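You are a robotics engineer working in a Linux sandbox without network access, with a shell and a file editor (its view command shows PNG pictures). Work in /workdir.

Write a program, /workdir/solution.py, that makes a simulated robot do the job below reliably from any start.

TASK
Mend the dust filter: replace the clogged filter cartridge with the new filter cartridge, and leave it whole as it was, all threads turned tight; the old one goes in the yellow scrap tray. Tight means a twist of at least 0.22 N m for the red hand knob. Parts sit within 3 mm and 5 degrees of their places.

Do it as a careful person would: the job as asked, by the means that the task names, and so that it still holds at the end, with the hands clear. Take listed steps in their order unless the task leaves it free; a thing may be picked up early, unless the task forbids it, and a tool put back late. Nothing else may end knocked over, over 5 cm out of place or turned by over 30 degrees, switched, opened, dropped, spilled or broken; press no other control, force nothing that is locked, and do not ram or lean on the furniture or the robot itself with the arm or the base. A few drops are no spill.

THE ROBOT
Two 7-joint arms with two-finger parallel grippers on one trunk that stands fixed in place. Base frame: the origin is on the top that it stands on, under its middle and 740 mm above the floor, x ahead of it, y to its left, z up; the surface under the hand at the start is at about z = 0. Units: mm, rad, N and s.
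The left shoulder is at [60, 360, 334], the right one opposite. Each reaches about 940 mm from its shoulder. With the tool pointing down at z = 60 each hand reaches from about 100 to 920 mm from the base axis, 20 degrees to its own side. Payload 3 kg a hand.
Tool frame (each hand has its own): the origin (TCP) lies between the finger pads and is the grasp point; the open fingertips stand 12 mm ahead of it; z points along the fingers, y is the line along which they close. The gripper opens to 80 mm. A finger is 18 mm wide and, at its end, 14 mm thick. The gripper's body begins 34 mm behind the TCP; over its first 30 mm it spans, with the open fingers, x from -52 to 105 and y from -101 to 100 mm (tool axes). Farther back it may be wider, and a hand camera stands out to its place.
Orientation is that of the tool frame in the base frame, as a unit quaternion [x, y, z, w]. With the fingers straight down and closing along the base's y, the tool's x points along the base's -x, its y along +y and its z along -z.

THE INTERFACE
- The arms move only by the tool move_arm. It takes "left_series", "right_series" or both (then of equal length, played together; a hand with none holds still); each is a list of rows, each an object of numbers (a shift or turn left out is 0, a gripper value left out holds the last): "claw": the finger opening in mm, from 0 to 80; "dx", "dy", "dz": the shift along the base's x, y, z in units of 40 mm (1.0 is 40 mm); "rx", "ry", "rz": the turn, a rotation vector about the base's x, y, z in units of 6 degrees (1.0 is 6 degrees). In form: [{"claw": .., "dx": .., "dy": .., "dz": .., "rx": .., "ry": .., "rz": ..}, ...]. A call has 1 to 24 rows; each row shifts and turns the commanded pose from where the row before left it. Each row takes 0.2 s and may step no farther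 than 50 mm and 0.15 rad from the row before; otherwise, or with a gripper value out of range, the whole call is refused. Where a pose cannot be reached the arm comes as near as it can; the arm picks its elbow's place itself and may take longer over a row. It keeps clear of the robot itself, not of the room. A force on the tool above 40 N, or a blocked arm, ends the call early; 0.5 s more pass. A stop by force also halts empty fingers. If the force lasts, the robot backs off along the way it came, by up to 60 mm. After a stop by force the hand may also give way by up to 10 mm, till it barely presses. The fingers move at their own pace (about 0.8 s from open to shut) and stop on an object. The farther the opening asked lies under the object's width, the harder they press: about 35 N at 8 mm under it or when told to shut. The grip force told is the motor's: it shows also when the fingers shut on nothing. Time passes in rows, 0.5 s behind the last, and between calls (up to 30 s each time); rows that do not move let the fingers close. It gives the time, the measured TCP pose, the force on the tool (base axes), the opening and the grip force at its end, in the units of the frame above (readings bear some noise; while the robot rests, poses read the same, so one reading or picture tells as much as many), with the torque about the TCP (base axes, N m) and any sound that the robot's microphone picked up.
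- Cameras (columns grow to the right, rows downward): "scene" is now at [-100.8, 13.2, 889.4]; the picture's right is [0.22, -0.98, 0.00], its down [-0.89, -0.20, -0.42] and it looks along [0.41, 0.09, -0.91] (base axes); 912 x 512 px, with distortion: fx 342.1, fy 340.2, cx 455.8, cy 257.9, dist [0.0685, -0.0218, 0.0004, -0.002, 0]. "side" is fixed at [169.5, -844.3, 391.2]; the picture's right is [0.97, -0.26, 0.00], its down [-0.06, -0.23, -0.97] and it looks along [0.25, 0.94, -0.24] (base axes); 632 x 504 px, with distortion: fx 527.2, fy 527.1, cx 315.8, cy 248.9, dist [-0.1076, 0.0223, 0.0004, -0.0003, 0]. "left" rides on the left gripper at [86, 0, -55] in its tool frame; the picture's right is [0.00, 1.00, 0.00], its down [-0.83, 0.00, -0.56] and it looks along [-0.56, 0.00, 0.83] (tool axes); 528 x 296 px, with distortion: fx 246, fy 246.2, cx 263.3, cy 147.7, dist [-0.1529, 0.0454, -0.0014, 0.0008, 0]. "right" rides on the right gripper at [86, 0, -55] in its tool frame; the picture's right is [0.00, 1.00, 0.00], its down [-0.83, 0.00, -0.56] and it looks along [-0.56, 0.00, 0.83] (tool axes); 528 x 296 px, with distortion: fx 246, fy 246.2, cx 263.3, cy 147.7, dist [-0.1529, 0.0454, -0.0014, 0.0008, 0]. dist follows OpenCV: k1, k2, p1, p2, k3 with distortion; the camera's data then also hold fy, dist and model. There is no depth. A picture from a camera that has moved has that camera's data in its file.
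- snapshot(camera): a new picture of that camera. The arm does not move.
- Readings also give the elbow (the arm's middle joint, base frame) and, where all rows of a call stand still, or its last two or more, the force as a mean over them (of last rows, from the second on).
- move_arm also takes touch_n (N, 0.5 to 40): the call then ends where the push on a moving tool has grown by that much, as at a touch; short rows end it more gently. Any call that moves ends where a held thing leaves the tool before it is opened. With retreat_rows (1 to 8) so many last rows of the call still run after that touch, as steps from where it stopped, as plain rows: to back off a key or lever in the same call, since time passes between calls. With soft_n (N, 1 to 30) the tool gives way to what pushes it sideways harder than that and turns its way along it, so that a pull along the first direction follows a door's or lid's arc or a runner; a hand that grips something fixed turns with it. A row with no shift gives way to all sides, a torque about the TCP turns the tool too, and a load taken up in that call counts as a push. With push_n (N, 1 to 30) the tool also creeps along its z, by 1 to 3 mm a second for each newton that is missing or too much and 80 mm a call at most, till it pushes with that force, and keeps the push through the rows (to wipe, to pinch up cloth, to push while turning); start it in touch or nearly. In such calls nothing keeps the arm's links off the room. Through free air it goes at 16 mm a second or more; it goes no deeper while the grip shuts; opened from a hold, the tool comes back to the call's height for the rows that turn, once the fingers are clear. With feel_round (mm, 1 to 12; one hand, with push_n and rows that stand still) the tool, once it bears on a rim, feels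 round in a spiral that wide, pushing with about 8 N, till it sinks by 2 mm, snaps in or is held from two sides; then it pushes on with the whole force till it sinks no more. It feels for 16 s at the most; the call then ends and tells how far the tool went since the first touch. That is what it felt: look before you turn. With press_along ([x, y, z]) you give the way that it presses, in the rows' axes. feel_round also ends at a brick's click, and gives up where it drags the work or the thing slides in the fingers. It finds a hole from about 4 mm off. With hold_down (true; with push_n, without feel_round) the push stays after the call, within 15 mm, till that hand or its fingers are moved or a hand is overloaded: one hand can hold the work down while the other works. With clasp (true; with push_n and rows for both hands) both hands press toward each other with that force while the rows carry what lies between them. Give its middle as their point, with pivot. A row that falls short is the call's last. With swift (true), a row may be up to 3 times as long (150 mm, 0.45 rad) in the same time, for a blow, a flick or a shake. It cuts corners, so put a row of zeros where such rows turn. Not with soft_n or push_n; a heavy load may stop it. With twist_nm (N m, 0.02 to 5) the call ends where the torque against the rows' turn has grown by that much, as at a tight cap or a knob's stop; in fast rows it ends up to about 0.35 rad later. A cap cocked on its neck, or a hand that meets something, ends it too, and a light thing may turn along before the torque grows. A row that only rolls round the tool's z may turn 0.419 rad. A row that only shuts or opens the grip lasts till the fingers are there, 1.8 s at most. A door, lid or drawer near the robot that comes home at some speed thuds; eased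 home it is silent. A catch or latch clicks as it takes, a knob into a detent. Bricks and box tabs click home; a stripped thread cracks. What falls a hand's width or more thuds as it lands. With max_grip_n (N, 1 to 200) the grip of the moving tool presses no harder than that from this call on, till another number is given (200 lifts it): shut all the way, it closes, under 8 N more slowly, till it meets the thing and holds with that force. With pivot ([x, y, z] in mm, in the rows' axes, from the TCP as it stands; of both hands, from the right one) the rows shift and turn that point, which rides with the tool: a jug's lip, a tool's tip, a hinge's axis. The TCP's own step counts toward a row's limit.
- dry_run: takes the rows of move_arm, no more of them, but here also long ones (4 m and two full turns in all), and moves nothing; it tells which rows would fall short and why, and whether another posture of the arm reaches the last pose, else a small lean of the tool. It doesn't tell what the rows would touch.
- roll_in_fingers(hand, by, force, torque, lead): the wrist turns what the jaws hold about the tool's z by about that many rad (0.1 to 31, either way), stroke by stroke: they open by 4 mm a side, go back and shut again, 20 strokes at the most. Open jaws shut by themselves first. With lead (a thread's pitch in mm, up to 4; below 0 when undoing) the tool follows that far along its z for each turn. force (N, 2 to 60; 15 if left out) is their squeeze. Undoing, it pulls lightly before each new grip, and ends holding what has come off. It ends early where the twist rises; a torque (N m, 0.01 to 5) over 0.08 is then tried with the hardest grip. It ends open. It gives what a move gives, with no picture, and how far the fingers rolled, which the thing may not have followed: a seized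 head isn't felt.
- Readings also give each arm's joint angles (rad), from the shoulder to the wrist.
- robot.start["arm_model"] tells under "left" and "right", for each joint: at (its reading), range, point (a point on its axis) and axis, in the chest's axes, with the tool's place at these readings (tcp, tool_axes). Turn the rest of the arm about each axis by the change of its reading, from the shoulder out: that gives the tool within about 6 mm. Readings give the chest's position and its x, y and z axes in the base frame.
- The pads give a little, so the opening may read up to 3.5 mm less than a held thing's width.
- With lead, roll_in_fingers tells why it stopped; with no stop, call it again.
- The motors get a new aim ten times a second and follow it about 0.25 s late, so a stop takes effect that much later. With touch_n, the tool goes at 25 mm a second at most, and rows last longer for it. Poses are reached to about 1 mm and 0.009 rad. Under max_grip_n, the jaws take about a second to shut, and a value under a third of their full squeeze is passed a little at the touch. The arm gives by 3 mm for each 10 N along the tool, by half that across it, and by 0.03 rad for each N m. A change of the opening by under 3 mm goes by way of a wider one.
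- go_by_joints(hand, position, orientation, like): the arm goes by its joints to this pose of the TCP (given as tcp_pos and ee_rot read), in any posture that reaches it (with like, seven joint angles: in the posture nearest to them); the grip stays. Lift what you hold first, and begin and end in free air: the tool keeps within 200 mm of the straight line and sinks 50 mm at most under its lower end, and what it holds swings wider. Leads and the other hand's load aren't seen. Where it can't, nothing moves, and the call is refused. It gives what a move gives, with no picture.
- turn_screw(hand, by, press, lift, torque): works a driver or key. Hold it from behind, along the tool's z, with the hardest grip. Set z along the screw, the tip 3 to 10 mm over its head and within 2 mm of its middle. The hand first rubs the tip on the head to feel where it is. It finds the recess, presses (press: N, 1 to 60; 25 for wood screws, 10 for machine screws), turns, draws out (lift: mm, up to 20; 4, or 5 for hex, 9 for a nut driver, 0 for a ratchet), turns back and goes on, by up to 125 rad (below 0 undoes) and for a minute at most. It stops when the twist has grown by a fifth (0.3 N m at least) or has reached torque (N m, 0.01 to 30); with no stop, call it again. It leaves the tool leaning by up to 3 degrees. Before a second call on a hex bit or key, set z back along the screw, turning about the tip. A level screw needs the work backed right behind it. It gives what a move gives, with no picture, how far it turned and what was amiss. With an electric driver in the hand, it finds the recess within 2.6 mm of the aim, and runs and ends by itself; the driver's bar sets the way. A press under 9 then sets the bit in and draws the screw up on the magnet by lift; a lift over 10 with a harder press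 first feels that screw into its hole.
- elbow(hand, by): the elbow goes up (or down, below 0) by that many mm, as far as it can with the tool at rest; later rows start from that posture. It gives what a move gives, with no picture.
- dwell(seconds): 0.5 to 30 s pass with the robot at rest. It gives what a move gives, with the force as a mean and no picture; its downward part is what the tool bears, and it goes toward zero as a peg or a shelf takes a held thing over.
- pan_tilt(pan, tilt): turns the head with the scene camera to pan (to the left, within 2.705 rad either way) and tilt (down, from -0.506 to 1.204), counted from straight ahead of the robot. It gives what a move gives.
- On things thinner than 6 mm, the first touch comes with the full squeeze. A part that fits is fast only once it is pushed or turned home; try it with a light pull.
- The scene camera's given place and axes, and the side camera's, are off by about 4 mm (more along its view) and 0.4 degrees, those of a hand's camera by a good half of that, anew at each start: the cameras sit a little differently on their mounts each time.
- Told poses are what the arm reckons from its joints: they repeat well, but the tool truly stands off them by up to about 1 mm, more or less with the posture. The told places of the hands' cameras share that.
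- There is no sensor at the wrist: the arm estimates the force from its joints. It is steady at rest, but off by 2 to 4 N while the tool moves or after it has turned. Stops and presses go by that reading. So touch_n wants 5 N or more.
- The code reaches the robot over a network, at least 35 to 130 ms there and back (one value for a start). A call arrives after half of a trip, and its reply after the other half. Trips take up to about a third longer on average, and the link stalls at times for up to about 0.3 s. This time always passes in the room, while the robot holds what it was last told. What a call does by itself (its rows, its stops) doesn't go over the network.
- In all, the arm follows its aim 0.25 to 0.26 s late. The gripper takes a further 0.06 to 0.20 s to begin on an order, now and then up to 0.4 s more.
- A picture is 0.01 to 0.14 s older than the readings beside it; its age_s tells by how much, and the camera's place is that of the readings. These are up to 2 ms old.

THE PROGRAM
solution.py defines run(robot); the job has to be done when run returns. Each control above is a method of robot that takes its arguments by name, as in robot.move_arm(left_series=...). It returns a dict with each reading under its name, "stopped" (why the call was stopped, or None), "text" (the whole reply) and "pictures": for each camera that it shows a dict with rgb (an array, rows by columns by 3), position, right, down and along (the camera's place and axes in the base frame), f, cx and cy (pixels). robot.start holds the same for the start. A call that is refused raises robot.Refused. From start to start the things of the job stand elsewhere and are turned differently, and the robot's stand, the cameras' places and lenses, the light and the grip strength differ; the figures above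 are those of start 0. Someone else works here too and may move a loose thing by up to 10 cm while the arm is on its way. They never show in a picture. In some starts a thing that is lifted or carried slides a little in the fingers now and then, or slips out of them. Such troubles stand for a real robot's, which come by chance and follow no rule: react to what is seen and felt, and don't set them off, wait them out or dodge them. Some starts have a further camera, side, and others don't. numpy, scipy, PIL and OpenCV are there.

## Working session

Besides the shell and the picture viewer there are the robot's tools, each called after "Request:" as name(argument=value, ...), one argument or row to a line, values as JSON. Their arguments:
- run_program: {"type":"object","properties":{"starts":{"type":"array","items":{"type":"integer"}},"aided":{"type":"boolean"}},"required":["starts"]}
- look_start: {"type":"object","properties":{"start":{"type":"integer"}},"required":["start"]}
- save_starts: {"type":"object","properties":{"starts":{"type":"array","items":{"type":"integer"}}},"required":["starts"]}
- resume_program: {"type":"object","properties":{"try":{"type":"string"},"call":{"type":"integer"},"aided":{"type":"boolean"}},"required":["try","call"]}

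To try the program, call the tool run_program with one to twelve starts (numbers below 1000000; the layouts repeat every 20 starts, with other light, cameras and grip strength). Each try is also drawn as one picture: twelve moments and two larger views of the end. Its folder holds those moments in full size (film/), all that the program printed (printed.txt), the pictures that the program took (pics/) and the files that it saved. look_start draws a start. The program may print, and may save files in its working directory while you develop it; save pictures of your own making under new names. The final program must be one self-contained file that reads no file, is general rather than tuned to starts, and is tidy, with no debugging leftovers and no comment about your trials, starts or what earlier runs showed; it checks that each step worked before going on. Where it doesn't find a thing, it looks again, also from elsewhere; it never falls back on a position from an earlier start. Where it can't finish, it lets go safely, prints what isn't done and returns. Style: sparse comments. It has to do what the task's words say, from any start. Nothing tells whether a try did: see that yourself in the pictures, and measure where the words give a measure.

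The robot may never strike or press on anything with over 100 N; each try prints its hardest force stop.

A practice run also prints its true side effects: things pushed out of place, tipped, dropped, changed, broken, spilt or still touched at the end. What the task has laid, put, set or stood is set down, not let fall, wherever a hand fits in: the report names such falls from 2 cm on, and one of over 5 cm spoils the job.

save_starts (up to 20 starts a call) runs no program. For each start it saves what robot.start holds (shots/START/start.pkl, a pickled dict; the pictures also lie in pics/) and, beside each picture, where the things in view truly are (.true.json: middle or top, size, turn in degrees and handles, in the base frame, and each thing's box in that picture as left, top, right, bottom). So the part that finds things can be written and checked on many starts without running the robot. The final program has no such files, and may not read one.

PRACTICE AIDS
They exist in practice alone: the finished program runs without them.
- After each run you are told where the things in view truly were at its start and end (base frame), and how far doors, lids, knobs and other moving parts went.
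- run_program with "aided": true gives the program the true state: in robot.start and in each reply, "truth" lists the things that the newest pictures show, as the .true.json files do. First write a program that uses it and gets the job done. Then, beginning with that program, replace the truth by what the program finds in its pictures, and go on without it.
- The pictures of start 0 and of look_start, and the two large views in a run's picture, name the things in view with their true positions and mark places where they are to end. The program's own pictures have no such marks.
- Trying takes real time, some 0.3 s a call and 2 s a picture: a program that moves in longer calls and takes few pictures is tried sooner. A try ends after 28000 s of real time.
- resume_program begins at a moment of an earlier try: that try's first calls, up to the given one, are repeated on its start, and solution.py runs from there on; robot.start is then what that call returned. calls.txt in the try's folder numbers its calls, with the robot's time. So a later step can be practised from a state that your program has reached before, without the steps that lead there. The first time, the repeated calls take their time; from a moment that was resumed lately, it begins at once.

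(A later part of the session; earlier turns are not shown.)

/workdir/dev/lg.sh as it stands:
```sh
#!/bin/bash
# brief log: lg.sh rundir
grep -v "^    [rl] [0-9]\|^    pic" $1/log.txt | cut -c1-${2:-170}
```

View /workdir/runs/024_start0/film.png

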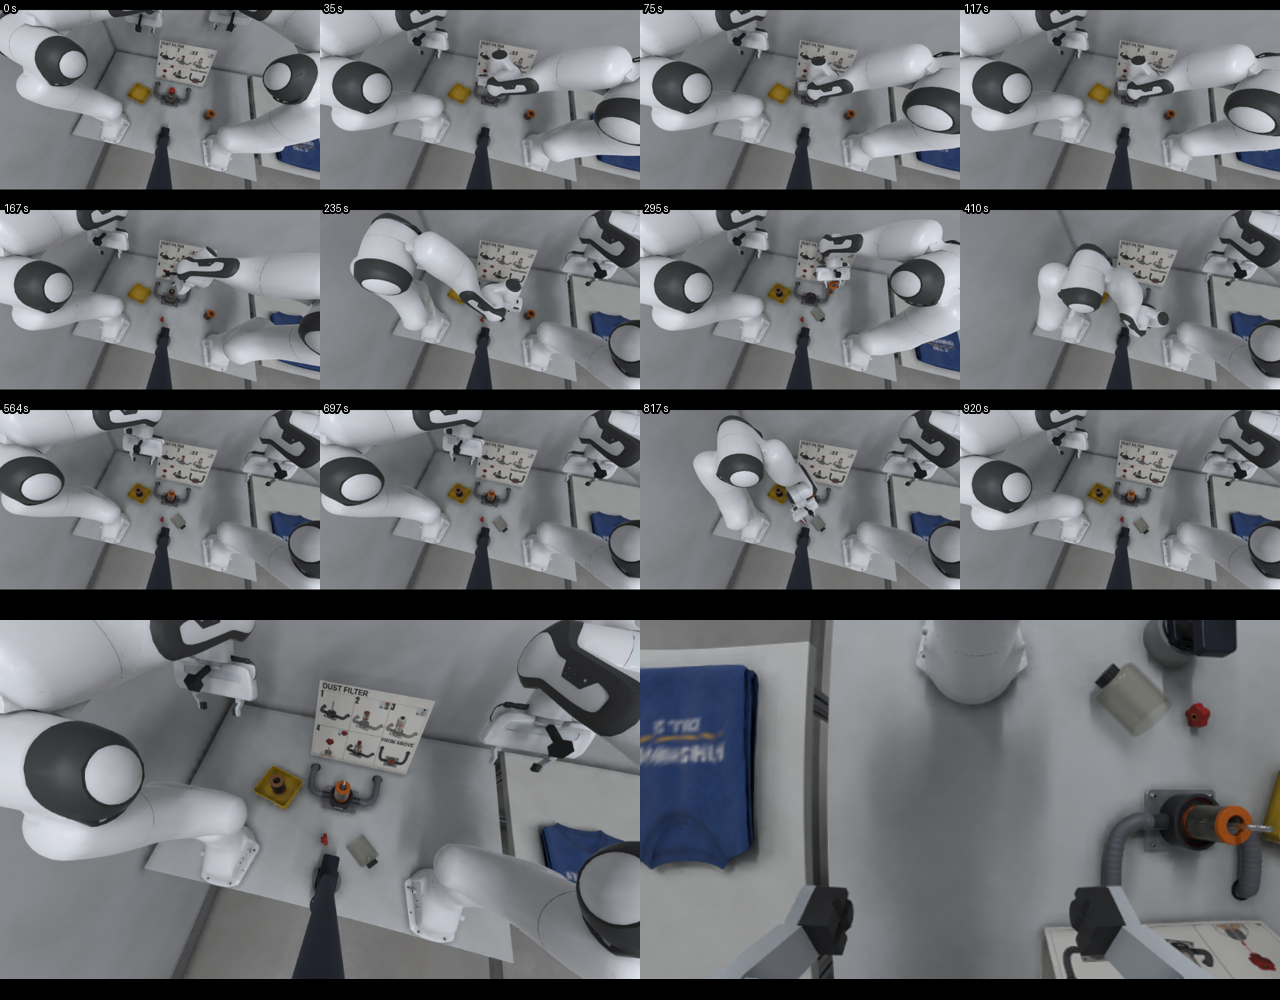

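```bash
cd /workdir; grep -n "hardest press" runs/024_start0/log.txt | head -1 | cut -c1-600; grep "hardest press" runs/024_start0/log.txt | tail -1 | cut -c1-600; n=$(grep -n "STEP put the bowl back" runs/024_start0/log.txt | cut -d: -f1); sed -n "$((n-22)),$((n+25))p" runs/024_start0/log.txt | cut -c1-260
```

```text
258:    r 338.0 [461.4, -38.8, 36.8, 111.0, 45.8] e [0.9, 4.9, 4.8, 0.0, -0.2] F [-0.6, -0.1, -0.2] T 0.03 g 76.9 q [0.9, 0.7, 0.0, 2.0, -0.8, 1.1, -0.5] {'touch_n': 10} stopped in row 1 (right hand): the arm was blocked (forearm on something outside); the com ['the right forearm leant on something, up to 37 N', 'hardest press of base, trunk or arm so far: 33 N']
    r 920.2 [329.8, -379.5, 400.0, 0.0, 33.9] e [-0.2, 0.5, 0.0, 0.0, -0.1] F [0.3, 3.2, 0.6] T 0.35 g 79.9 q [-0.0, -0.5, 0.0, 2.4, -0.0, 1.9, -0.0]   ['hardest press of base, trunk or arm so far: 33 N']
    r 367.9 [408.2, -238.9, 127.1, -67.9, 55.5] e [-0.8, -0.1, -1.2, -0.2, 0.5] F [-0.8, -0.8, 6.1] T 0.35 g 79.5 q [-0.0, 0.2, 0.0, 2.6, 1.0, 1.2, 0.4]   ['hardest press of base, trunk or arm so far: 33 N']
    pic 40 right approach new cartridge
  locate new cartridge [401.0, -220.5, 37.5] slant 0 spin 34 fit 0.75 ERR [-70.0, -151.5, 9.5] tilt 90 dspin -22
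  pinpoint new cartridge [401.0, -220.5, 37.5] slant 0 spin 34 fit 0.75 ERR [-70.0, -151.5, 9.5] tilt 90 dspin -22
    r 369.1 [399.9, -220.8, 128.0, -67.7, 55.1] e [-1.1, -0.3, -0.1, -0.0, 0.1] F [-0.2, -1.1, 4.7] T 0.56 g 79.5 q [0.0, 0.2, 0.0, 2.6, 1.0, 1.1, 0.4]   ['hardest press of base, trunk or arm so far: 33 N']
    r 372.3 [400.3, -220.6, 63.7, -67.7, 55.1] e [-0.7, -0.1, -0.3, -0.0, 0.1] F [0.0, 0.3, 1.4] T -0.3 g 79.5 q [0.0, 0.4, 0.0, 2.5, 1.1, 1.1, 0.3] {'touch_n': 10}  ['hardest press of base, trunk or arm so far: 33 N']
    r 373.1 [400.3, -220.6, 63.8, -67.8, 55.1] e [-1.0, -0.1, -0.4, -0.2, 0.1] F [0.1, 0.4, 1.3] T -0.32 g 79.5 q [0.0, 0.4, 0.0, 2.5, 1.1, 1.1, 0.3]   ['hardest press of base, trunk or arm so far: 33 N']
    r 373.9 [401.4, -220.4, 63.8, -67.7, 55.1] e [-0.2, 0.0, -0.5, -0.0, 0.1] F [-0.8, 0.4, 0.9] T -0.35 g 79.5 q [0.0, 0.4, 0.0, 2.5, 1.1, 1.1, 0.3]   ['hardest press of base, trunk or arm so far: 33 N']
    r 375.6 [401.0, -220.3, 64.2, -67.8, 55.1] e [-0.6, 0.1, -0.0, -0.2, 0.1] F [-0.3, 0.6, 1.1] T -0.31 g 55.1 q [0.0, 0.4, 0.0, 2.5, 1.1, 1.1, 0.3] {'max_grip_n': 200}  ['hardest press of base, trunk or arm so far: 33 N']
    pic 41 right held new cartridge
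  load new cartridge [400.7, -220.1, 32.7] slant 0 spin 34 fit 0.85 ERR [-0.3, -0.1, -4.8] tilt 180 dspin 23 [-3.7 -0.1  3.1]
    r 378.7 [400.7, -221.0, 251.8, -67.8, 55.1] e [-0.9, -0.6, 0.8, -0.2, 0.1] F [0.5, -1.2, -3.0] T -0.36 g 55.1 q [-0.0, -0.2, 0.0, 2.6, 0.9, 1.3, 0.7]   ['hardest press of base, trunk or arm so far: 33 N']
    r 381.3 [325.3, 12.2, 251.0, -15.9, 55.3] e [-1.2, -0.2, 0.0, -0.3, 0.3] F [-0.2, -2.2, -0.4] T -0.66 g 55.1 q [0.3, 0.2, 0.3, 2.2, 0.7, 1.5, 0.7]   ['hardest press of base, trunk or arm so far: 33 N']
    pic 42 right held new cartridge
  load new cartridge [324.4, 12.4, 219.9] slant 0 spin 86 fit 0.84 ERR [-0.6, 0.4, -4.6] tilt 180 dspin 23 [-3.1  0.1  3.4]
    r 382.4 [326.8, 12.2, 250.9, -15.9, 55.3] e [-0.1, -0.3, -0.1, -0.3, 0.3] F [-1.4, -2.1, -0.6] T -0.73 g 55.1 q [0.3, 0.2, 0.3, 2.2, 0.7, 1.5, 0.7]   ['hardest press of base, trunk or arm so far: 33 N']
    r 389.2 [326.9, 12.1, 104.3, -15.9, 55.3] e [-0.0, -0.4, 15.3, -0.3, 0.3] F [1.8, 0.6, -1.1] T 0.11 g 55.1 q [0.4, 0.5, 0.3, 2.2, 0.6, 1.2, 0.5] {'touch_n': 10} stopped in row 9 (right hand): the force on the tool changed by as much as was asked; the  ['ha
  seat new cartridge 0.3
    r 390.5 [326.9, 12.1, 104.2, -15.9, 55.3] e [0.0, 0.0, -0.1, 0.0, 0.0] F [1.7, 1.0, -2.2] T 0.12 g 77.2 q [0.4, 0.5, 0.3, 2.2, 0.6, 1.2, 0.5]   ['hardest press of base, trunk or arm so far: 33 N']
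    r 391.7 [326.2, 12.2, 149.8, -15.9, 55.2] e [-0.7, 0.1, 0.5, 0.0, -0.2] F [1.0, 0.4, -3.2] T 0.11 g 77.2 q [0.3, 0.4, 0.3, 2.2, 0.7, 1.3, 0.6]   ['hardest press of base, trunk or arm so far: 33 N']
    pic 43 right released new cartridge
  seated new cartridge [325.3, 12.0, 77.5] slant 0 spin 0 fit 0.80 ERR [0.3, 0.0, -147.0] tilt 180 dspin 9
STEP put the bowl back 391.7
  loose bowl -0.2 ('left', [165.0, -111.0, 44.0, -132.0, 16.0], 108, -74)
  loose bowl -0.2 ('left', [165.0, -111.0, 44.0, -132.0, 16.0], 108, -74)
    r 393.6 [326.6, 11.9, 299.8, -15.8, 55.0] e [-0.3, -0.2, -0.2, 0.0, -0.3] F [1.4, 0.7, -1.9] T -0.01 g 77.2 q [0.3, 0.1, 0.3, 2.1, 0.7, 1.6, 0.7]   ['hardest press of base, trunk or arm so far: 33 N']
    r 395.4 [329.3, -380.0, 400.0, -0.1, 34.0] e [0.0, 0.0, 0.0, 0.0, 0.0] F [1.9, 2.0, -0.5] T 0.18 g 77.2 q [-0.0, -0.5, -0.0, 2.4, -0.0, 1.9, -0.1] {'swing': [0.0, -0.0, -0.0, 0.0, 0.0, -0.0, -0.0]}  ['hardest press of base, trunk or arm so far: 33 N']
    r 396.4 [330.6, -379.8, 399.8, 0.0, 34.1] e [0.6, 0.2, -0.2, 0.0, 0.1] F [0.1, 1.5, -0.2] T 0.21 g 79.9 q [-0.0, -0.5, -0.0, 2.4, -0.0, 1.9, -0.0]   ['hardest press of base, trunk or arm so far: 33 N']
    l 399.7 [159.4, -116.7, 300.3, -132.4, 16.2] e [0.0, 0.0, 0.0, 0.0, 0.0] F [1.1, 0.7, -1.6] T -0.81 g 79.9 q [1.4, -0.0, 0.1, 2.2, -0.2, 1.2, -0.8] {'swing': [-0.1, 0.0, 0.1, -0.0, -0.0, 0.0, 0.0]}  ['hardest press of base, trunk or arm so far: 33 N']
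    l 401.8 [160.6, -116.2, 117.7, -132.2, 15.8] e [0.4, 0.2, -0.3, 0.2, -0.2] F [0.2, 0.3, 0.4] T -0.78 g 79.9 q [1.5, 0.3, -0.0, 2.3, -0.3, 0.8, -0.7]   ['hardest press of base, trunk or arm so far: 33 N']
    pic 44 left approach bowl
  locate bowl [201.2, -71.4, 40.0] slant 90 spin -111 fit 0.50 ERR [-0.8, 0.6, 0.0] tilt 90 dspin 2
  pinpoint bowl [201.2, -71.4, 40.0] slant 90 spin -111 fit 0.50 ERR [-0.8, 0.6, 0.0] tilt 90 dspin 2
    l 406.1 [165.6, -110.8, 117.5, -132.2, 15.7] e [0.8, 0.5, -0.5, -0.0, -0.3] F [0.3, 0.7, -1.1] T -0.82 g 62.0 q [1.4, 0.3, -0.0, 2.3, -0.3, 0.8, -0.7]   ['hardest press of base, trunk or arm so far: 33 N']
    l 409.7 [165.9, -110.6, 43.9, -132.2, 15.7] e [1.1, 0.7, -0.1, -0.0, -0.3] F [-0.7, -0.8, 0.4] T 0.14 g 62.0 q [1.4, 0.4, -0.0, 2.3, -0.3, 0.6, -0.6] {'touch_n': 10}  ['hardest press of base, trunk or arm so far: 33 N']
    l 410.5 [165.0, -111.7, 43.7, -132.2, 15.7] e [0.8, -0.1, -0.4, -0.0, -0.3] F [-0.9, -0.8, 0.4] T 0.06 g 62.0 q [1.4, 0.4, -0.0, 2.3, -0.3, 0.6, -0.6]   ['hardest press of base, trunk or arm so far: 33 N']
    l 412.2 [165.0, -111.8, 43.7, -132.2, 15.7] e [0.8, -0.2, -0.4, -0.0, -0.3] F [-0.7, -0.8, 0.5] T 0.07 g 38.6 q [1.4, 0.4, -0.0, 2.3, -0.3, 0.6, -0.6] {'max_grip_n': 200}  ['hardest press of base, trunk or arm so far: 33 N']
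  parking bowl 1.16 [167.0, -108.0, 108.0, -187.0, -74.0]
    l 414.9 [165.4, -111.3, 184.8, -132.2, 15.6] e [1.2, 0.3, -33.7, -0.1, -0.4] F [0.0, -0.3, 0.5] T -0.05 g 0.0 q [1.4, 0.1, 0.0, 2.3, -0.3, 0.9, -0.7]  stopped in row 10 (left hand): the held thing left the tool; the commanded pose is now the ['hardest pres
RETRY the bowl slipped out of the fingers 396.4 414.9
    l 416.1 [165.3, -110.7, 183.5, -132.3, 15.6] e [-0.1, 0.6, -1.3, -0.1, 0.1] F [0.1, -0.1, 0.4] T -0.06 g 0.0 q [1.4, 0.1, 0.0, 2.3, -0.3, 0.9, -0.7]   ['hardest press of base, trunk or arm so far: 33 N']
    l 417.3 [165.3, -110.7, 183.5, -132.3, 15.6] e [0.0, 0.0, 0.0, 0.0, 0.0] F [0.2, -0.2, 0.3] T -0.06 g 22.1 q [1.4, 0.1, 0.0, 2.3, -0.3, 0.9, -0.7] {'max_grip_n': 200}  ['hardest press of base, trunk or arm so far: 33 N']
    l 419.1 [165.4, -109.8, 299.8, -132.3, 15.6] e [0.1, 0.9, -0.2, 0.0, 0.0] F [-0.7, -0.2, -0.2] T -0.01 g 22.1 q [1.4, -0.1, 0.0, 2.2, -0.2, 1.2, -0.8]   ['hardest press of base, trunk or arm so far: 33 N']
    l 421.7 [330.0, 200.4, 399.7, 0.3, 34.1] e [0.0, 0.0, 0.0, 0.0, 0.0] F [-0.5, -0.7, 0.9] T 0.53 g 22.1 q [0.4, -0.4, 0.0, 2.3, 0.2, 1.8, 0.4] {'swing': [-0.0, 0.0, 0.0, 0.0, 0.0, 0.0, -0.0]}  ['hardest press of base, trunk or arm so far: 33 N']
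    l 423.2 [330.1, 200.2, 399.7, -0.4, 34.1] e [0.1, 0.2, -0.3, -0.4, 0.1] F [-0.3, -0.6, 0.9] T 0.57 g 79.9 q [0.4, -0.4, 0.0, 2.3, 0.2, 1.8, 0.4]   ['hardest press of base, trunk or arm so far: 33 N']
    pic 45 left survey
    r 424.9 [330.2, -199.5, 400.3, 0.0, 33.7] e [0.0, 0.0, 0.0, 0.0, 0.0] F [0.9, -0.5, -0.6] T 0.15 g 79.9 q [0.4, -0.4, 0.0, 2.3, 0.2, 1.8, 0.4] {'swing': [-0.0, -0.0, 0.0, -0.0, 0.0, -0.0, -0.0]}  ['hardest press of base, trunk or arm so far: 33 N']
    r 425.9 [329.8, -200.5, 399.7, 0.0, 34.2] e [-0.2, -0.5, -0.3, 0.0, 0.2] F [0.2, 0.7, -0.5] T 0.11 g 79.9 q [0.4, -0.4, 0.0, 2.3, 0.2, 1.8, 0.4]   ['hardest press of base, trunk or arm so far: 33 N']
```

```bash
cd /workdir; grep -B12 "RETRY the fingers met something" runs/024_start0/log.txt | cut -c1-250 | sed -n '1,40p'
```

```text
  loose bowl -0.53 ('right', [161.0, -29.0, 44.0, 49.0, 46.0], 7, 46)
    l 490.1 [158.7, -92.4, 300.6, -275.6, -0.1] e [0.2, -0.1, 0.6, 0.1, -0.1] F [0.7, 1.7, 0.3] T -0.13 g 79.9 q [1.3, -0.2, 0.1, 2.4, 0.0, 1.0, -3.5]   ['hardest press of base, trunk or arm so far: 33 N']
    l 495.6 [329.8, 380.1, 400.2, 0.1, 34.1] e [0.0, 0.0, 0.0, 0.0, 0.0] F [-0.7, 2.4, 0.3] T 0.48 g 79.9 q [-0.0, -0.5, -0.0, 2.4, -0.0, 1.9, -0.0] {'swing': [0.0, 0.0, -0.0, -0.0, 0.0, 0.0, 0.0]}  ['hardest press of base, trunk or arm so far: 33 N'
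    l 496.6 [329.8, 379.9, 400.0, 0.1, 33.9] e [-0.2, -0.1, 0.0, 0.1, -0.1] F [-0.3, 2.8, 0.8] T 0.6 g 79.9 q [-0.0, -0.5, -0.0, 2.4, -0.0, 1.9, -0.0]   ['hardest press of base, trunk or arm so far: 33 N']
    r 499.3 [172.0, -15.1, 300.2, 49.4, 46.1] e [0.0, 0.0, 0.0, 0.0, 0.0] F [1.1, -0.9, -2.2] T -0.14 g 79.9 q [1.0, -0.0, 0.1, 2.2, 0.2, 1.8, 0.2] {'swing': [-0.1, 0.0, 0.1, -0.0, 0.0, 0.0, -0.0]}  ['hardest press of base, trunk or arm so far: 33 N'
    r 501.5 [173.9, -16.4, 110.4, 49.3, 46.0] e [1.1, -0.6, -1.0, -0.0, 0.0] F [1.9, -2.0, -1.4] T -0.33 g 79.9 q [1.1, 0.3, 0.0, 2.3, 0.2, 1.3, 0.2]   ['hardest press of base, trunk or arm so far: 33 N']
    pic 55 right approach bowl
  locate bowl [159.9, -91.0, 40.0] slant 90 spin -109 fit 0.49 ERR [-42.1, -19.0, 0.0] tilt 90 dspin 4
  pinpoint bowl [159.9, -91.0, 40.0] slant 90 spin -109 fit 0.49 ERR [-42.1, -19.0, 0.0] tilt 90 dspin 4
    r 504.8 [173.8, -17.4, 110.8, 49.4, 46.0] e [0.4, -0.5, -0.6, -0.1, -0.0] F [1.6, -1.8, -1.6] T -0.31 g 62.0 q [1.1, 0.3, 0.0, 2.3, 0.2, 1.3, 0.2]   ['hardest press of base, trunk or arm so far: 33 N']
    r 506.9 [174.0, -17.4, 84.1, 49.4, 45.9] e [0.6, -0.5, 22.7, -0.1, -0.1] F [-0.7, 0.5, -0.3] T 0.05 g 62.0 q [1.1, 0.4, 0.1, 2.3, 0.2, 1.3, 0.2] {'touch_n': 10} stopped in row 3 (right hand): the force on the tool changed by as much as was asked;
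    r 508.1 [174.5, -16.8, 82.5, 49.4, 45.9] e [1.1, 0.1, 21.1, -0.1, -0.1] F [0.4, 0.5, 1.3] T -0.06 g 62.0 q [1.1, 0.4, 0.1, 2.3, 0.2, 1.2, 0.2] {'touch_n': 10} stopped in row 1 (right hand): the force on the tool changed by as much as was asked; t
RETRY the fingers met something on the way to the bowl 508.1 496.6
--
  askew bowl [154.2, -87.6, 39.8] slant 90 spin 130 fit 0.54 ERR [-47.8, -15.6, -0.2] tilt 90 dspin 28
  loose bowl -0.7 ('left', [156.0, -27.0, 44.0, 49.0, 46.0], 7, 46)
  loose bowl -0.7 ('left', [156.0, -27.0, 44.0, 49.0, 46.0], 7, 46)
    l 536.1 [153.5, -89.1, 299.9, -276.1, -0.4] e [0.2, 1.2, -0.1, 0.2, -0.4] F [-0.5, 0.3, -0.2] T 0.0 g 79.9 q [1.2, -0.2, 0.2, 2.4, 0.0, 1.0, -3.5]   ['hardest press of base, trunk or arm so far: 33 N']
    l 543.2 [168.1, -13.9, 299.4, 48.9, 45.8] e [0.0, 0.0, 0.0, 0.0, 0.0] F [-1.6, 3.0, 0.7] T 0.87 g 79.9 q [1.0, -0.5, 0.0, 2.8, 1.1, 0.9, 1.2] {'swing': [-0.0, 0.0, 0.0, -0.0, 0.0, 0.0, -0.0]}  ['hardest press of base, trunk or arm so far: 33 N']
    l 545.3 [168.6, -13.6, 111.7, 49.2, 46.1] e [0.5, 0.1, 0.3, 0.2, 0.1] F [-1.0, 2.9, 1.6] T 0.9 g 79.9 q [1.1, 0.1, 0.0, 2.7, 1.6, 0.7, 0.5]   ['hardest press of base, trunk or arm so far: 33 N']
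    pic 61 left approach bowl
  locate bowl [154.4, -87.8, 40.0] slant 90 spin -109 fit 0.53 ERR [-47.6, -15.8, 0.0] tilt 90 dspin 4
  pinpoint bowl [154.4, -87.8, 40.0] slant 90 spin -109 fit 0.53 ERR [-47.6, -15.8, 0.0] tilt 90 dspin 4
    l 548.5 [168.5, -13.4, 112.0, 49.3, 46.0] e [0.2, 0.4, 0.6, 0.1, -0.0] F [-1.3, 3.1, 2.0] T 0.84 g 62.0 q [1.1, 0.1, 0.0, 2.7, 1.6, 0.7, 0.5]   ['hardest press of base, trunk or arm so far: 33 N']
    l 550.6 [168.3, -13.4, 84.4, 49.2, 46.0] e [0.0, 0.4, 23.0, 0.1, 0.0] F [0.4, -0.1, -1.7] T 0.0 g 62.0 q [1.1, 0.2, 0.0, 2.7, 1.7, 0.7, 0.4] {'touch_n': 10} stopped in row 3 (left hand): the force on the tool changed by as much as was asked; the 
    l 551.7 [168.5, -13.8, 83.5, 49.2, 46.0] e [0.2, -0.0, 22.1, 0.1, 0.0] F [0.2, -0.2, 0.3] T 0.09 g 62.0 q [1.1, 0.2, 0.0, 2.7, 1.7, 0.7, 0.4] {'touch_n': 10} stopped in row 1 (left hand): the force on the tool changed by as much as was asked; the
RETRY the fingers met something on the way to the bowl 521.8 551.7
--
  loose bowl -0.62 ('right', [133.0, -38.0, 44.0, 49.0, 46.0], 7, 46)
    l 623.1 [129.9, -99.8, 300.0, -261.4, -0.0] e [-0.7, 0.2, 0.0, -0.1, -0.0] F [-1.5, -0.2, -0.9] T -0.21 g 79.5 q [1.2, -0.2, 0.2, 2.4, 0.1, 1.0, -3.2]   ['hardest press of base, trunk or arm so far: 33 N']
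    l 628.2 [329.9, 380.3, 400.4, -0.0, 34.0] e [0.0, 0.0, 0.0, 0.0, 0.0] F [-0.5, -0.6, 0.4] T 0.24 g 79.5 q [-0.0, -0.5, 0.0, 2.4, -0.0, 1.9, -0.1] {'swing': [0.0, 0.0, -0.0, -0.0, -0.0, 0.0, 0.0]}  ['hardest press of base, trunk or arm so far: 33 
    l 629.2 [330.0, 380.1, 399.3, -0.3, 34.0] e [0.0, 0.1, -0.7, -0.3, -0.0] F [-0.4, -0.3, 0.2] T 0.37 g 79.5 q [-0.0, -0.5, 0.0, 2.4, -0.0, 1.9, -0.1]   ['hardest press of base, trunk or arm so far: 33 N']
    r 632.0 [144.6, -24.2, 300.5, 49.2, 45.9] e [0.0, 0.0, 0.0, 0.0, 0.0] F [1.7, 0.5, 0.3] T -0.05 g 79.9 q [1.1, -0.1, 0.1, 2.3, 0.2, 1.7, 0.3] {'swing': [-0.1, -0.0, 0.1, -0.0, 0.0, 0.0, 0.0]}  ['hardest press of base, trunk or arm so far: 33 N']
    r 634.0 [145.5, -23.5, 111.1, 49.5, 46.3] e [0.4, 0.5, -0.3, 0.2, 0.3] F [0.1, 0.6, 0.5] T 0.02 g 79.9 q [1.2, 0.3, 0.0, 2.4, 0.2, 1.3, 0.2]   ['hardest press of base, trunk or arm so far: 33 N']
    pic 72 right approach bowl
  locate bowl [131.9, -99.0, 40.0] slant 90 spin -109 fit 0.48 ERR [-70.1, -27.0, 0.0] tilt 90 dspin 4
  pinpoint bowl [131.9, -99.0, 40.0] slant 90 spin -109 fit 0.48 ERR [-70.1, -27.0, 0.0] tilt 90 dspin 4
    r 636.9 [145.5, -24.5, 111.2, 49.5, 46.2] e [0.2, 0.3, -0.2, -0.2, 0.2] F [0.4, 0.8, -0.5] T 0.03 g 62.0 q [1.2, 0.3, 0.0, 2.4, 0.2, 1.3, 0.2]   ['hardest press of base, trunk or arm so far: 33 N']
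    r 639.1 [146.0, -24.2, 82.8, 49.7, 46.2] e [0.7, 0.6, 21.4, 0.0, 0.2] F [0.0, -0.4, 2.3] T -0.05 g 62.0 q [1.2, 0.4, 0.0, 2.4, 0.2, 1.2, 0.2] {'touch_n': 10} stopped in row 3 (right hand): the force on the tool changed by as much as was asked; th
    r 640.2 [146.3, -24.2, 82.2, 49.7, 46.2] e [1.0, 0.6, 20.8, 0.0, 0.2] F [-0.2, 1.0, 0.4] T 0.09 g 62.0 q [1.2, 0.4, 0.0, 2.4, 0.2, 1.2, 0.2] {'touch_n': 10} stopped in row 1 (right hand): the force on the tool changed by as much as was asked; the
```

```bash
cd /workdir; n=$(grep -n "STEP take the bowl off" runs/024_start6/log.txt | cut -d: -f1); sed -n "$n,\$p" runs/024_start6/log.txt | cut -c1-190 | grep -v "swing\|\[3[23][0-9.]*, -\?[0-9.]*, [34][09][0-9.]*, " | head -60
```

```text
STEP take the bowl off 146.9
  loose bowl 1.0 ('right', [278.0, -38.0, 148.0, -18.0, 30.0], 108, 30)
  loose bowl 1.0 ('right', [278.0, -38.0, 148.0, -18.0, 30.0], 108, 30)
    r 151.2 [372.0, 63.2, 300.4, -54.4, 0.1] e [0.3, -1.6, 0.4, -0.1, 0.1] F [2.8, 0.5, 1.4] T 0.13 g 80.0 q [1.3, -0.0, -0.4, 2.2, -0.0, 1.0, 1.9]   
    r 154.8 [290.0, -41.9, 219.9, -17.6, 30.1] e [0.6, -0.1, 0.2, 0.4, 0.1] F [4.3, 0.1, 0.1] T -0.02 g 80.0 q [0.8, -0.1, -0.0, 2.5, 0.5, 1.1, 0.7]   
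    pic 15 right approach bowl
  locate bowl [277.6, -37.8, 94.0] slant 0 spin 25 fit 0.55 ERR [0.6, 0.2, 0.0] tilt 0 dspin -28
  pinpoint bowl [277.3, -37.7, 94.0] slant 0 spin 25 fit 0.55 ERR [0.3, 0.3, 0.0] tilt 0 dspin -28
    r 156.4 [278.1, -37.9, 220.1, -17.7, 29.9] e [0.8, -0.2, 0.4, 0.3, -0.1] F [3.2, 0.6, -0.9] T -0.11 g 62.0 q [0.8, -0.2, 0.0, 2.6, 0.5, 1.1, 0.8]   
    r 159.9 [277.3, -37.9, 147.5, -17.6, 30.0] e [-0.0, -0.2, -0.5, 0.4, 0.0] F [-0.2, -0.8, -0.1] T 0.16 g 62.0 q [0.8, 0.0, 0.0, 2.6, 0.6, 0.9, 0.6] {'touch_n': 10}  
    r 161.6 [277.2, -37.9, 147.6, -17.6, 30.0] e [-0.1, -0.2, -0.4, 0.4, 0.0] F [-1.0, -0.7, -0.3] T 0.12 g 38.6 q [0.8, 0.0, 0.0, 2.6, 0.6, 0.9, 0.6] {'max_grip_n': 200}  
  plan clogged cartridge 2.95 ('left', [278.0, -38.0, 104.0, -41.0, 55.0], [293.0, 249.0, 68.0, -45.0, 55.0])
  plan new cartridge 3.36 ('right', [242.0, -325.0, 64.0, 21.0, 55.0], [278.0, -38.0, 104.0, 16.0, 55.0])
  parking bowl 1.38 [158.0, 82.0, 108.0, -12.0, 30.0]
    r 164.3 [277.9, -37.9, 294.6, -17.7, 30.0] e [0.6, -0.2, -0.4, 0.3, 0.0] F [-1.1, -0.7, -1.0] T -0.03 g 38.6 q [0.7, -0.3, 0.0, 2.5, 0.5, 1.3, 0.9]   
    r 166.1 [178.4, 67.3, 294.6, -13.1, 29.9] e [-0.3, -0.0, -0.4, 0.2, -0.1] F [0.2, -0.8, -0.1] T 0.11 g 0.0 q [0.9, -0.2, 0.2, 2.4, 0.6, 1.1, 1.0]   ['heard: thud']
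RETRY the bowl slipped out of the fingers 166.1 138.6
    r 166.9 [178.7, 67.1, 294.6, -13.1, 30.0] e [0.3, -0.2, 0.0, -0.0, 0.1] F [0.0, -1.2, -0.5] T 0.1 g 0.0 q [0.9, -0.2, 0.2, 2.4, 0.6, 1.1, 1.0]  stopped in row 2 (right hand): the held th
    r 168.1 [178.7, 67.1, 294.5, -13.1, 30.0] e [0.0, 0.0, -0.1, 0.0, 0.0] F [-0.1, -1.2, -0.6] T 0.09 g 22.0 q [0.9, -0.2, 0.2, 2.4, 0.6, 1.1, 1.0] {'max_grip_n': 200}  
    r 168.9 [178.8, 67.1, 299.7, -13.2, 29.9] e [0.1, 0.0, -0.3, -0.0, -0.1] F [-1.0, -1.2, -1.0] T 0.2 g 22.0 q [0.9, -0.2, 0.2, 2.4, 0.6, 1.2, 1.0]   
    pic 16 right survey
    pic 17 left survey
  sighted bowl [112.8, 28.5, 40.0] slant 89 spin 1 fit 0.14 ERR [16.8, 9.5, -12.5] tilt 74 dspin 10
    r 183.5 [113.2, 28.4, 174.3, 154.2, -0.0] e [0.4, -0.1, 0.3, -0.0, -0.0] F [-7.1, 1.8, -1.0] T 0.19 g 80.0 q [1.4, -0.2, 0.0, 2.7, 0.0, 0.6, -1.3]   
    pic 18 right inspect bowl
    r 184.8 [113.2, 27.6, 299.9, 154.1, -0.1] e [0.4, -0.9, -0.1, -0.1, -0.1] F [-7.1, 1.5, -1.8] T 0.04 g 80.0 q [1.4, -0.4, 0.0, 2.6, 0.0, 1.0, -1.3]   
    r 189.3 [112.6, 29.0, 174.6, 64.3, 0.2] e [-0.2, 0.5, 0.6, 0.0, 0.2] F [-5.8, -0.1, 0.4] T 0.07 g 80.0 q [1.4, -0.2, 0.1, 2.7, 0.0, 0.6, 0.3]   
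    pic 19 right inspect bowl
    r 190.6 [112.7, 28.8, 300.1, 64.4, 0.1] e [-0.1, 0.3, 0.1, 0.2, 0.1] F [-4.4, -0.2, -0.6] T 0.07 g 80.0 q [1.4, -0.4, 0.0, 2.6, 0.0, 1.0, 0.3]   
    r 196.1 [112.8, 28.7, 174.1, -25.8, -0.1] e [-0.0, 0.2, 0.1, -0.0, -0.1] F [-0.4, -0.7, 1.9] T 0.18 g 80.0 q [1.3, -0.2, 0.1, 2.7, 0.0, 0.6, 1.9]   
    pic 20 right inspect bowl
  stance bowl [101.5, 19.5, 40.0] slant 89 spin -163 fit 0.18 ERR [5.5, 0.5, -12.5] tilt 74 dspin -10
  askew bowl [101.8, 19.5, 38.3] slant 89 spin 109 fit 0.18 ERR [5.8, 0.5, -14.2] tilt 74 dspin -25
  sighted bowl [251.9, -309.4, 53.0] slant 139 spin 58 fit 0.10 ERR [155.9, -328.4, 0.5] tilt 74 dspin -4
    r 203.7 [112.3, 28.4, 300.4, -25.7, -0.0] e [-0.5, -0.1, 0.4, 0.1, -0.0] F [-0.4, 0.2, 0.8] T 0.2 g 80.0 q [1.4, -0.4, 0.1, 2.6, 0.0, 1.0, 1.9]   
    pic 21 right survey
    pic 22 left survey
  sighted bowl [314.5, 345.4, 40.0] slant 89 spin -179 fit 0.07 ERR [218.5, 326.4, -12.5] tilt 74 dspin -26
    l 212.8 [399.9, 280.2, 399.8, -0.1, 9.9] e [-0.1, 0.2, -0.2, -0.1, -0.1] F [-0.6, 0.5, -1.7] T 0.0 g 80.0 q [0.2, -0.6, 0.0, 2.4, 0.0, 1.5, 0.2]   
    pic 23 left survey
    r 215.2 [399.1, -279.9, 399.9, -0.3, 10.0] e [-0.9, 0.1, -0.1, -0.3, -0.0] F [-2.7, -0.7, 1.8] T 0.17 g 80.0 q [0.2, -0.6, 0.0, 2.4, 0.0, 1.5, 0.2]   
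    pic 24 right survey
  sighted bowl [276.0, -325.9, 53.0] slant 139 spin 6 fit 0.08 ERR [180.0, -344.9, 0.5] tilt 74 dspin 15
    r 219.1 [260.1, -169.9, 400.9, 0.0, 45.5] e [0.1, 0.1, 0.9, 0.0, 0.5] F [-1.6, 0.5, -0.9] T 0.3 g 80.0 q [0.5, -0.4, 0.0, 2.4, 0.4, 1.9, 0.5]   
    pic 25 right survey
    l 221.6 [259.9, 170.3, 399.9, 0.3, 45.2] e [-0.1, 0.3, -0.1, 0.3, 0.2] F [1.7, 0.5, -1.9] T 0.09 g 80.0 q [0.5, -0.4, 0.0, 2.4, 0.4, 1.9, 0.5]   
    pic 26 left survey
  sighted bowl [275.4, -39.7, 94.0] slant 0 spin 8 fit 0.13 ERR [179.4, -58.7, 41.5] tilt 74 dspin 17
    r 230.5 [275.4, -40.7, 228.3, 127.9, -0.2] e [-0.0, -1.0, 0.3, -0.2, -0.2] F [-6.1, 0.2, -1.7] T 0.31 g 80.0 q [0.9, -0.3, 0.0, 2.7, 0.0, 0.7, -1.3]   
    pic 27 right inspect bowl
    r 233.8 [275.8, -40.5, 228.2, 37.7, 0.1] e [0.4, -0.8, 0.2, -0.4, 0.1] F [-3.3, 1.2, 0.1] T 0.28 g 80.0 q [0.7, -0.3, 0.3, 2.7, 0.1, 0.8, 0.2]   
    pic 28 right inspect bowl
    r 235.5 [275.3, -40.2, 228.3, -52.5, 0.2] e [-0.1, -0.5, 0.3, -0.5, 0.2] F [-0.5, -0.4, 2.1] T 0.42 g 80.0 q [0.5, -0.4, 0.5, 2.7, 0.3, 0.8, 1.7]   
    pic 29 right inspect bowl
  stance bowl [274.8, -46.1, 102.0] slant 0 spin 6 fit 0.02 ERR [178.8, -65.1, 49.5] tilt 74 dspin 15
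  askew bowl [275.6, -45.1, 105.6] slant 4 spin -1 fit 0.03 ERR [179.6, -64.1, 53.1] tilt 74 dspin 7
  sighted bowl [259.2, -302.5, 53.0] slant 138 spin 72 fit 0.09 ERR [163.2, -321.5, 0.5] tilt 74 dspin 9
    r 239.9 [275.6, -40.4, 228.2, -52.2, 0.3] e [0.3, -0.2, -0.1, 0.3, 0.1] F [-0.3, -0.6, 2.3] T 0.39 g 80.0 q [0.5, -0.4, 0.5, 2.7, 0.3, 0.8, 1.7] {'max_grip_n': 200}  
    r 241.3 [275.5, -40.3, 300.2, -52.2, 0.3] e [0.2, -0.1, 0.2, 0.3, 0.1] F [-1.5, -0.3, 2.1] T 0.23 g 80.0 q [0.5, -0.5, 0.5, 2.6, 0.3, 1.0, 1.7]   
```

View /workdir/runs/024_start6/film.png

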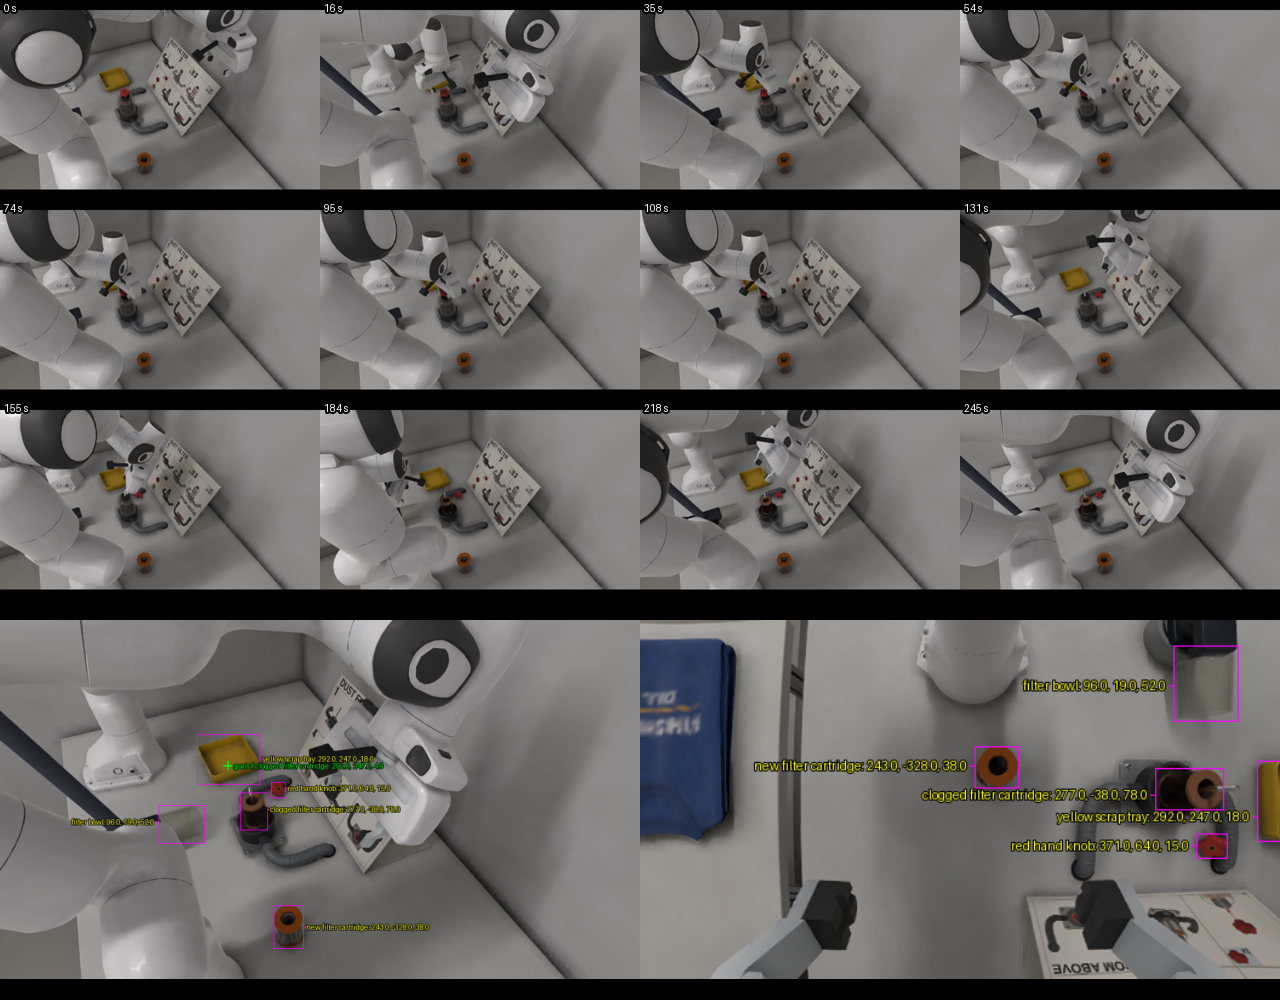

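```bash
cd /workdir; dev/lg.sh runs/024_start5 150 | grep -v "pinpoint\|askew\|stroke\|  knob \|calib\|  plan" | sed -n '4,200p'; echo; tail -12 runs/024_start5/log.txt | cut -c1-220
```

```text
STEP find the tray and the new cartridge 35.4
  first tray [251.2, 174.9, 17.5] slant 0 spin 61 fit 0.54 ERR [2.2, -0.1, 0.0] tilt 0 dspin 35
  first new cartridge [207.6, -281.1, 37.5] slant 0 spin 7 fit 0.43 ERR [-0.4, -0.1, 0.0] tilt 0 dspin 8
STEP take the knob off 35.4
  parking knob 0.86 [187.0, 11.0, 16.0, 41.0, 0.0]
INJECT drop knob [340. -59. 206. 164.  -0.]
RETRY the knob slipped out of the fingers (injected) 129.2 27.8
  sighted knob [403.0, -71.0, 16.0] slant 44 spin -95 fit 0.63 ERR [-3.0, -1.0, -0.5] tilt 49 dspin 13
  stance knob [405.8, -71.1, 16.0] slant 44 spin -98 fit 0.69 ERR [-0.2, -1.1, -0.5] tilt 49 dspin 10
STEP take the bowl off 153.9
  loose bowl 1.0 ('right', [327.0, -89.0, 148.0, -18.0, 30.0], 108, 30)
  loose bowl 1.0 ('right', [327.0, -89.0, 148.0, -18.0, 30.0], 108, 30)
  locate bowl [326.8, -88.8, 94.0] slant 0 spin -1 fit 0.49 ERR [-0.2, 0.2, 0.0] tilt 0 dspin 16
  parking bowl 0.99 [187.0, -69.0, 108.0, 86.0, 30.0]
INJECT drop bowl [214. -67. 295.  66.  -8.]
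RETRY the bowl slipped out of the fingers (injected) 182.9 145.7
  sighted bowl [145.5, -224.0, 40.0] slant 90 spin 57 fit 0.39 ERR [-0.5, 0.0, 0.5] tilt 90 dspin 33
  stance bowl [146.3, -224.3, 40.0] slant 90 spin 57 fit 0.51 ERR [0.3, -0.3, 0.5] tilt 90 dspin 33
STEP put the clogged cartridge in the tray 209.7
  locate clogged cartridge [326.8, -88.8, 77.5] slant 0 spin 16 fit 0.86 ERR [-0.2, -0.8, 0.0] tilt 0 dspin 34
  down clogged cartridge 0.1
  locate clogged cartridge [252.0, 174.4, 41.5] slant 0 spin -1 fit 0.74 ERR [-0.0, -0.6, 0.0] tilt 0 dspin -20
  tray [250.2, 174.5, 17.5] slant 0 spin 61 fit 0.64 ERR [1.2, -0.5, 0.0] tilt 0 dspin 35
STEP fit the new cartridge 240.7
  locate new cartridge [207.2, -281.0, 37.5] slant 0 spin 52 fit 0.72 ERR [-0.8, -0.0, 0.0] tilt 0 dspin -18
  load new cartridge [206.8, -280.6, 32.1] slant 0 spin 52 fit 0.83 ERR [-1.2, 0.4, -5.4] tilt 0 dspin -18 [-4.2  0.3  3.5]
INJECT drop new cartridge [ 299. -162.  251.  -30.    7.]
RETRY the new cartridge slipped out of the fingers (injected) 265.2 196.7
  sighted new cartridge [200.0, -324.4, 28.0] slant 90 spin -33 fit 0.45 ERR [-1.0, -0.4, 1.0] tilt 90 dspin -19
  stance new cartridge [201.0, -324.8, 28.0] slant 90 spin -35 fit 0.58 ERR [-0.0, -0.8, 1.0] tilt 90 dspin -21
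  loose new cartridge 0.37 ('right', [224.0, -339.0, 32.0, -31.0, 62.0], 64, -28)
  loose new cartridge 0.37 ('right', [224.0, -339.0, 32.0, -31.0, 62.0], 64, -28)
  locate new cartridge [199.9, -323.6, 28.0] slant 90 spin -35 fit 0.61 ERR [-1.1, 0.4, 1.0] tilt 90 dspin -21
  parking new cartridge 0.73 [347.0, -349.0, 64.0, 172.0, -28.0]
  down new cartridge -1.2
  stance new cartridge [343.5, -347.5, 37.5] slant 0 spin -176 fit 0.60 ERR [142.5, -23.5, 10.5] tilt 90 dspin -18
  locate new cartridge [342.6, -348.9, 37.5] slant 0 spin -167 fit 0.73 ERR [141.6, -24.9, 10.5] tilt 90 dspin -9
  load new cartridge [342.4, -349.1, 31.9] slant 0 spin -167 fit 0.83 ERR [-0.6, -2.1, -5.6] tilt 180 dspin 4 [-4.4  0.   3.5]
  load new cartridge [326.4, -89.5, 218.1] slant 0 spin -174 fit 0.82 ERR [-0.6, -1.5, -5.4] tilt 180 dspin 4 [-4.4  0.3  3.2]
  seat new cartridge 0.4
  seated new cartridge [326.2, -89.3, 77.5] slant 0 spin 0 fit 0.83 ERR [-0.8, -1.3, -146.0] tilt 180 dspin 35
STEP put the bowl back 377.1
  loose bowl 0.24 ('left', [186.0, -188.0, 44.0, -138.0, -16.0], 108, 74)
  loose bowl 0.24 ('left', [186.0, -188.0, 44.0, -138.0, -16.0], 108, 74)
  locate bowl [143.9, -225.1, 40.0] slant 90 spin 57 fit 0.54 ERR [-2.1, -1.1, 0.5] tilt 90 dspin 32
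  parking bowl 0.72 [147.0, -89.0, 107.0, 31.0, 74.0]
RETRY there is no clear way for the bowl 381.8 398.5
  parking bowl 0.77 [187.0, -89.0, 44.0, -214.0, -16.0]
  down bowl 0.3
  sighted bowl [142.9, -59.5, 40.0] slant 90 spin -37 fit 0.46 ERR [-3.1, 164.5, 0.5] tilt 90 dspin 9
  stance bowl [143.4, -58.1, 40.0] slant 90 spin -37 fit 0.48 ERR [-2.6, 165.9, 0.5] tilt 90 dspin 9
  loose bowl 0.44 ('left', [188.0, -88.0, 44.0, -214.0, -16.0], 108, 74)
  loose bowl 0.44 ('left', [188.0, -88.0, 44.0, -214.0, -16.0], 108, 74)
  locate bowl [140.5, -57.8, 40.0] slant 90 spin -37 fit 0.57 ERR [-5.5, 166.2, 0.5] tilt 90 dspin 9
  parking bowl 0.86 [147.0, -69.0, 108.0, -39.0, 74.0]
RETRY there is no clear way for the bowl 445.5 463.5
  parking bowl 0.81 [187.0, -89.0, 43.0, -214.0, -16.0]
  down bowl -0.0
  sighted bowl [140.2, -58.2, 40.0] slant 90 spin -37 fit 0.45 ERR [-5.8, 165.8, 0.5] tilt 90 dspin 9
  stance bowl [141.1, -57.4, 40.0] slant 90 spin -37 fit 0.49 ERR [-4.9, 166.6, 0.5] tilt 90 dspin 9
  loose bowl 0.48 ('left', [186.0, -88.0, 44.0, -214.0, -16.0], 108, 74)
  loose bowl 0.48 ('left', [186.0, -88.0, 44.0, -214.0, -16.0], 108, 74)
  locate bowl [138.3, -56.9, 40.0] slant 90 spin -37 fit 0.55 ERR [-7.7, 167.1, 0.5] tilt 90 dspin 9
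  parking bowl 0.69 [167.0, -29.0, 109.0, 15.0, 74.0]
  down bowl -1.9
  stance bowl [161.1, -31.3, 54.0] slant 0 spin -157 fit 0.57 ERR [15.1, 192.7, 14.5] tilt 90 dspin 33
  locate bowl [160.9, -31.8, 54.0] slant 0 spin -124 fit 0.66 ERR [14.9, 192.2, 14.5] tilt 90 dspin -5
  load bowl [161.9, -31.1, 50.7] slant 0 spin -124 fit 0.63 ERR [15.9, 192.9, 11.2] tilt 90 dspin -5 [-2.5 -0.6  2.3]
  load bowl [327.7, -87.9, 238.2] slant 0 spin -121 fit 0.64 ERR [181.7, 136.1, 198.7] tilt 90 dspin -2 [-2.4 -0.3  2.3]
  seat bowl -0.3
  seated bowl [327.2, -88.9, 94.0] slant 0 spin 0 fit 0.56 ERR [181.2, 135.1, 54.5] tilt 90 dspin -25
STEP screw the knob on and tighten it 593.1
  loose knob -1.47 ('right', [404.0, -73.0, 19.0, 234.0, -16.0], 16, -22)
  loose knob -1.47 ('right', [404.0, -73.0, 19.0, 234.0, -16.0], 16, -22)
  locate knob [404.9, -71.9, 16.0] slant 44 spin -98 fit 0.84 ERR [-1.1, -1.9, -0.5] tilt 49 dspin 10
RETRY the fingers met something on the way to the knob 606.5 550.2
  sighted knob [403.5, -71.7, 16.0] slant 44 spin -100 fit 0.65 ERR [-2.5, -1.7, -0.5] tilt 49 dspin 8
  stance knob [405.8, -71.2, 16.0] slant 44 spin -99 fit 0.69 ERR [-0.2, -1.2, -0.5] tilt 49 dspin 9
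  loose knob -1.55 ('left', [403.0, -73.0, 19.0, -127.0, -16.0], 16, -22)
  loose knob -1.55 ('left', [403.0, -73.0, 19.0, -127.0, -16.0], 16, -22)
  locate knob [402.8, -72.8, 16.0] slant 44 spin -99 fit 0.85 ERR [-3.2, -2.8, -0.5] tilt 49 dspin 9
RETRY the fingers met something on the way to the knob 641.2 650.5
  sighted knob [403.2, -70.8, 16.0] slant 44 spin -98 fit 0.66 ERR [-2.8, -0.8, -0.5] tilt 49 dspin 10
  stance knob [405.6, -71.0, 16.0] slant 44 spin -99 fit 0.69 ERR [-0.4, -1.0, -0.5] tilt 49 dspin 9
  loose knob -inf None

    pic 67 right inspect knob
    r 672.3 [402.9, -70.6, 177.9, 21.8, -0.1] e [-0.3, 0.2, -0.1, -0.3, -0.1] F [-0.6, -1.0, 0.3] T 0.03 g 80.1 q [0.6, -0.0, 0.1, 2.6, 0.0, 0.6, 0.3]   
    pic 68 right inspect knob
    r 674.0 [403.0, -70.3, 178.0, -68.1, -0.0] e [-0.2, 0.5, 0.0, -0.2, -0.0] F [-4.5, -1.2, 0.6] T -0.09 g 80.1 q [0.6, -0.0, 0.1, 2.6, 0.0, 0.6, 1.9]   
    pic 69 right inspect knob
  stance knob [405.6, -71.0, 16.0] slant 44 spin -99 fit 0.69 ERR [-0.4, -1.0, -0.5] tilt 49 dspin 9
  askew knob [405.9, -70.8, 16.0] slant 49 spin -96 fit 0.72 ERR [-0.1, -0.8, -0.5] tilt 49 dspin 12
  loose knob -inf None
    r 678.2 [402.9, -70.3, 177.9, -68.0, -0.0] e [-0.1, 0.0, -0.1, 0.1, 0.0] F [-3.9, -0.6, 0.8] T -0.1 g 80.1 q [0.6, -0.0, 0.1, 2.6, 0.0, 0.6, 1.9] {'max_grip_n': 200}  
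    r 680.2 [402.4, -70.3, 300.0, -67.8, -0.1] e [-0.6, 0.0, 0.0, 0.3, -0.1] F [-2.5, -0.9, 1.1] T -0.11 g 80.1 q [0.7, -0.3, 0.1, 2.4, 0.0, 1.0, 1.9]   
    r 683.6 [330.3, -379.9, 400.0, 0.0, 33.9] e [0.0, 0.0, 0.0, 0.0, 0.0] F [-1.6, -1.8, 0.7] T -0.27 g 80.1 q [-0.0, -0.5, -0.0, 2.4, -0.0, 1.9, -0.1] {'swing': [0.0, 0.0, -0.0, -0.0, 0.0, -0.0, -0.0]}  
    r 684.6 [330.0, -380.6, 399.7, -0.0, 34.3] e [0.0, -0.6, -0.3, -0.0, 0.3] F [-0.1, -1.0, 1.1] T -0.22 g 80.1 q [-0.0, -0.5, -0.0, 2.4, -0.0, 1.9, -0.0]   
```

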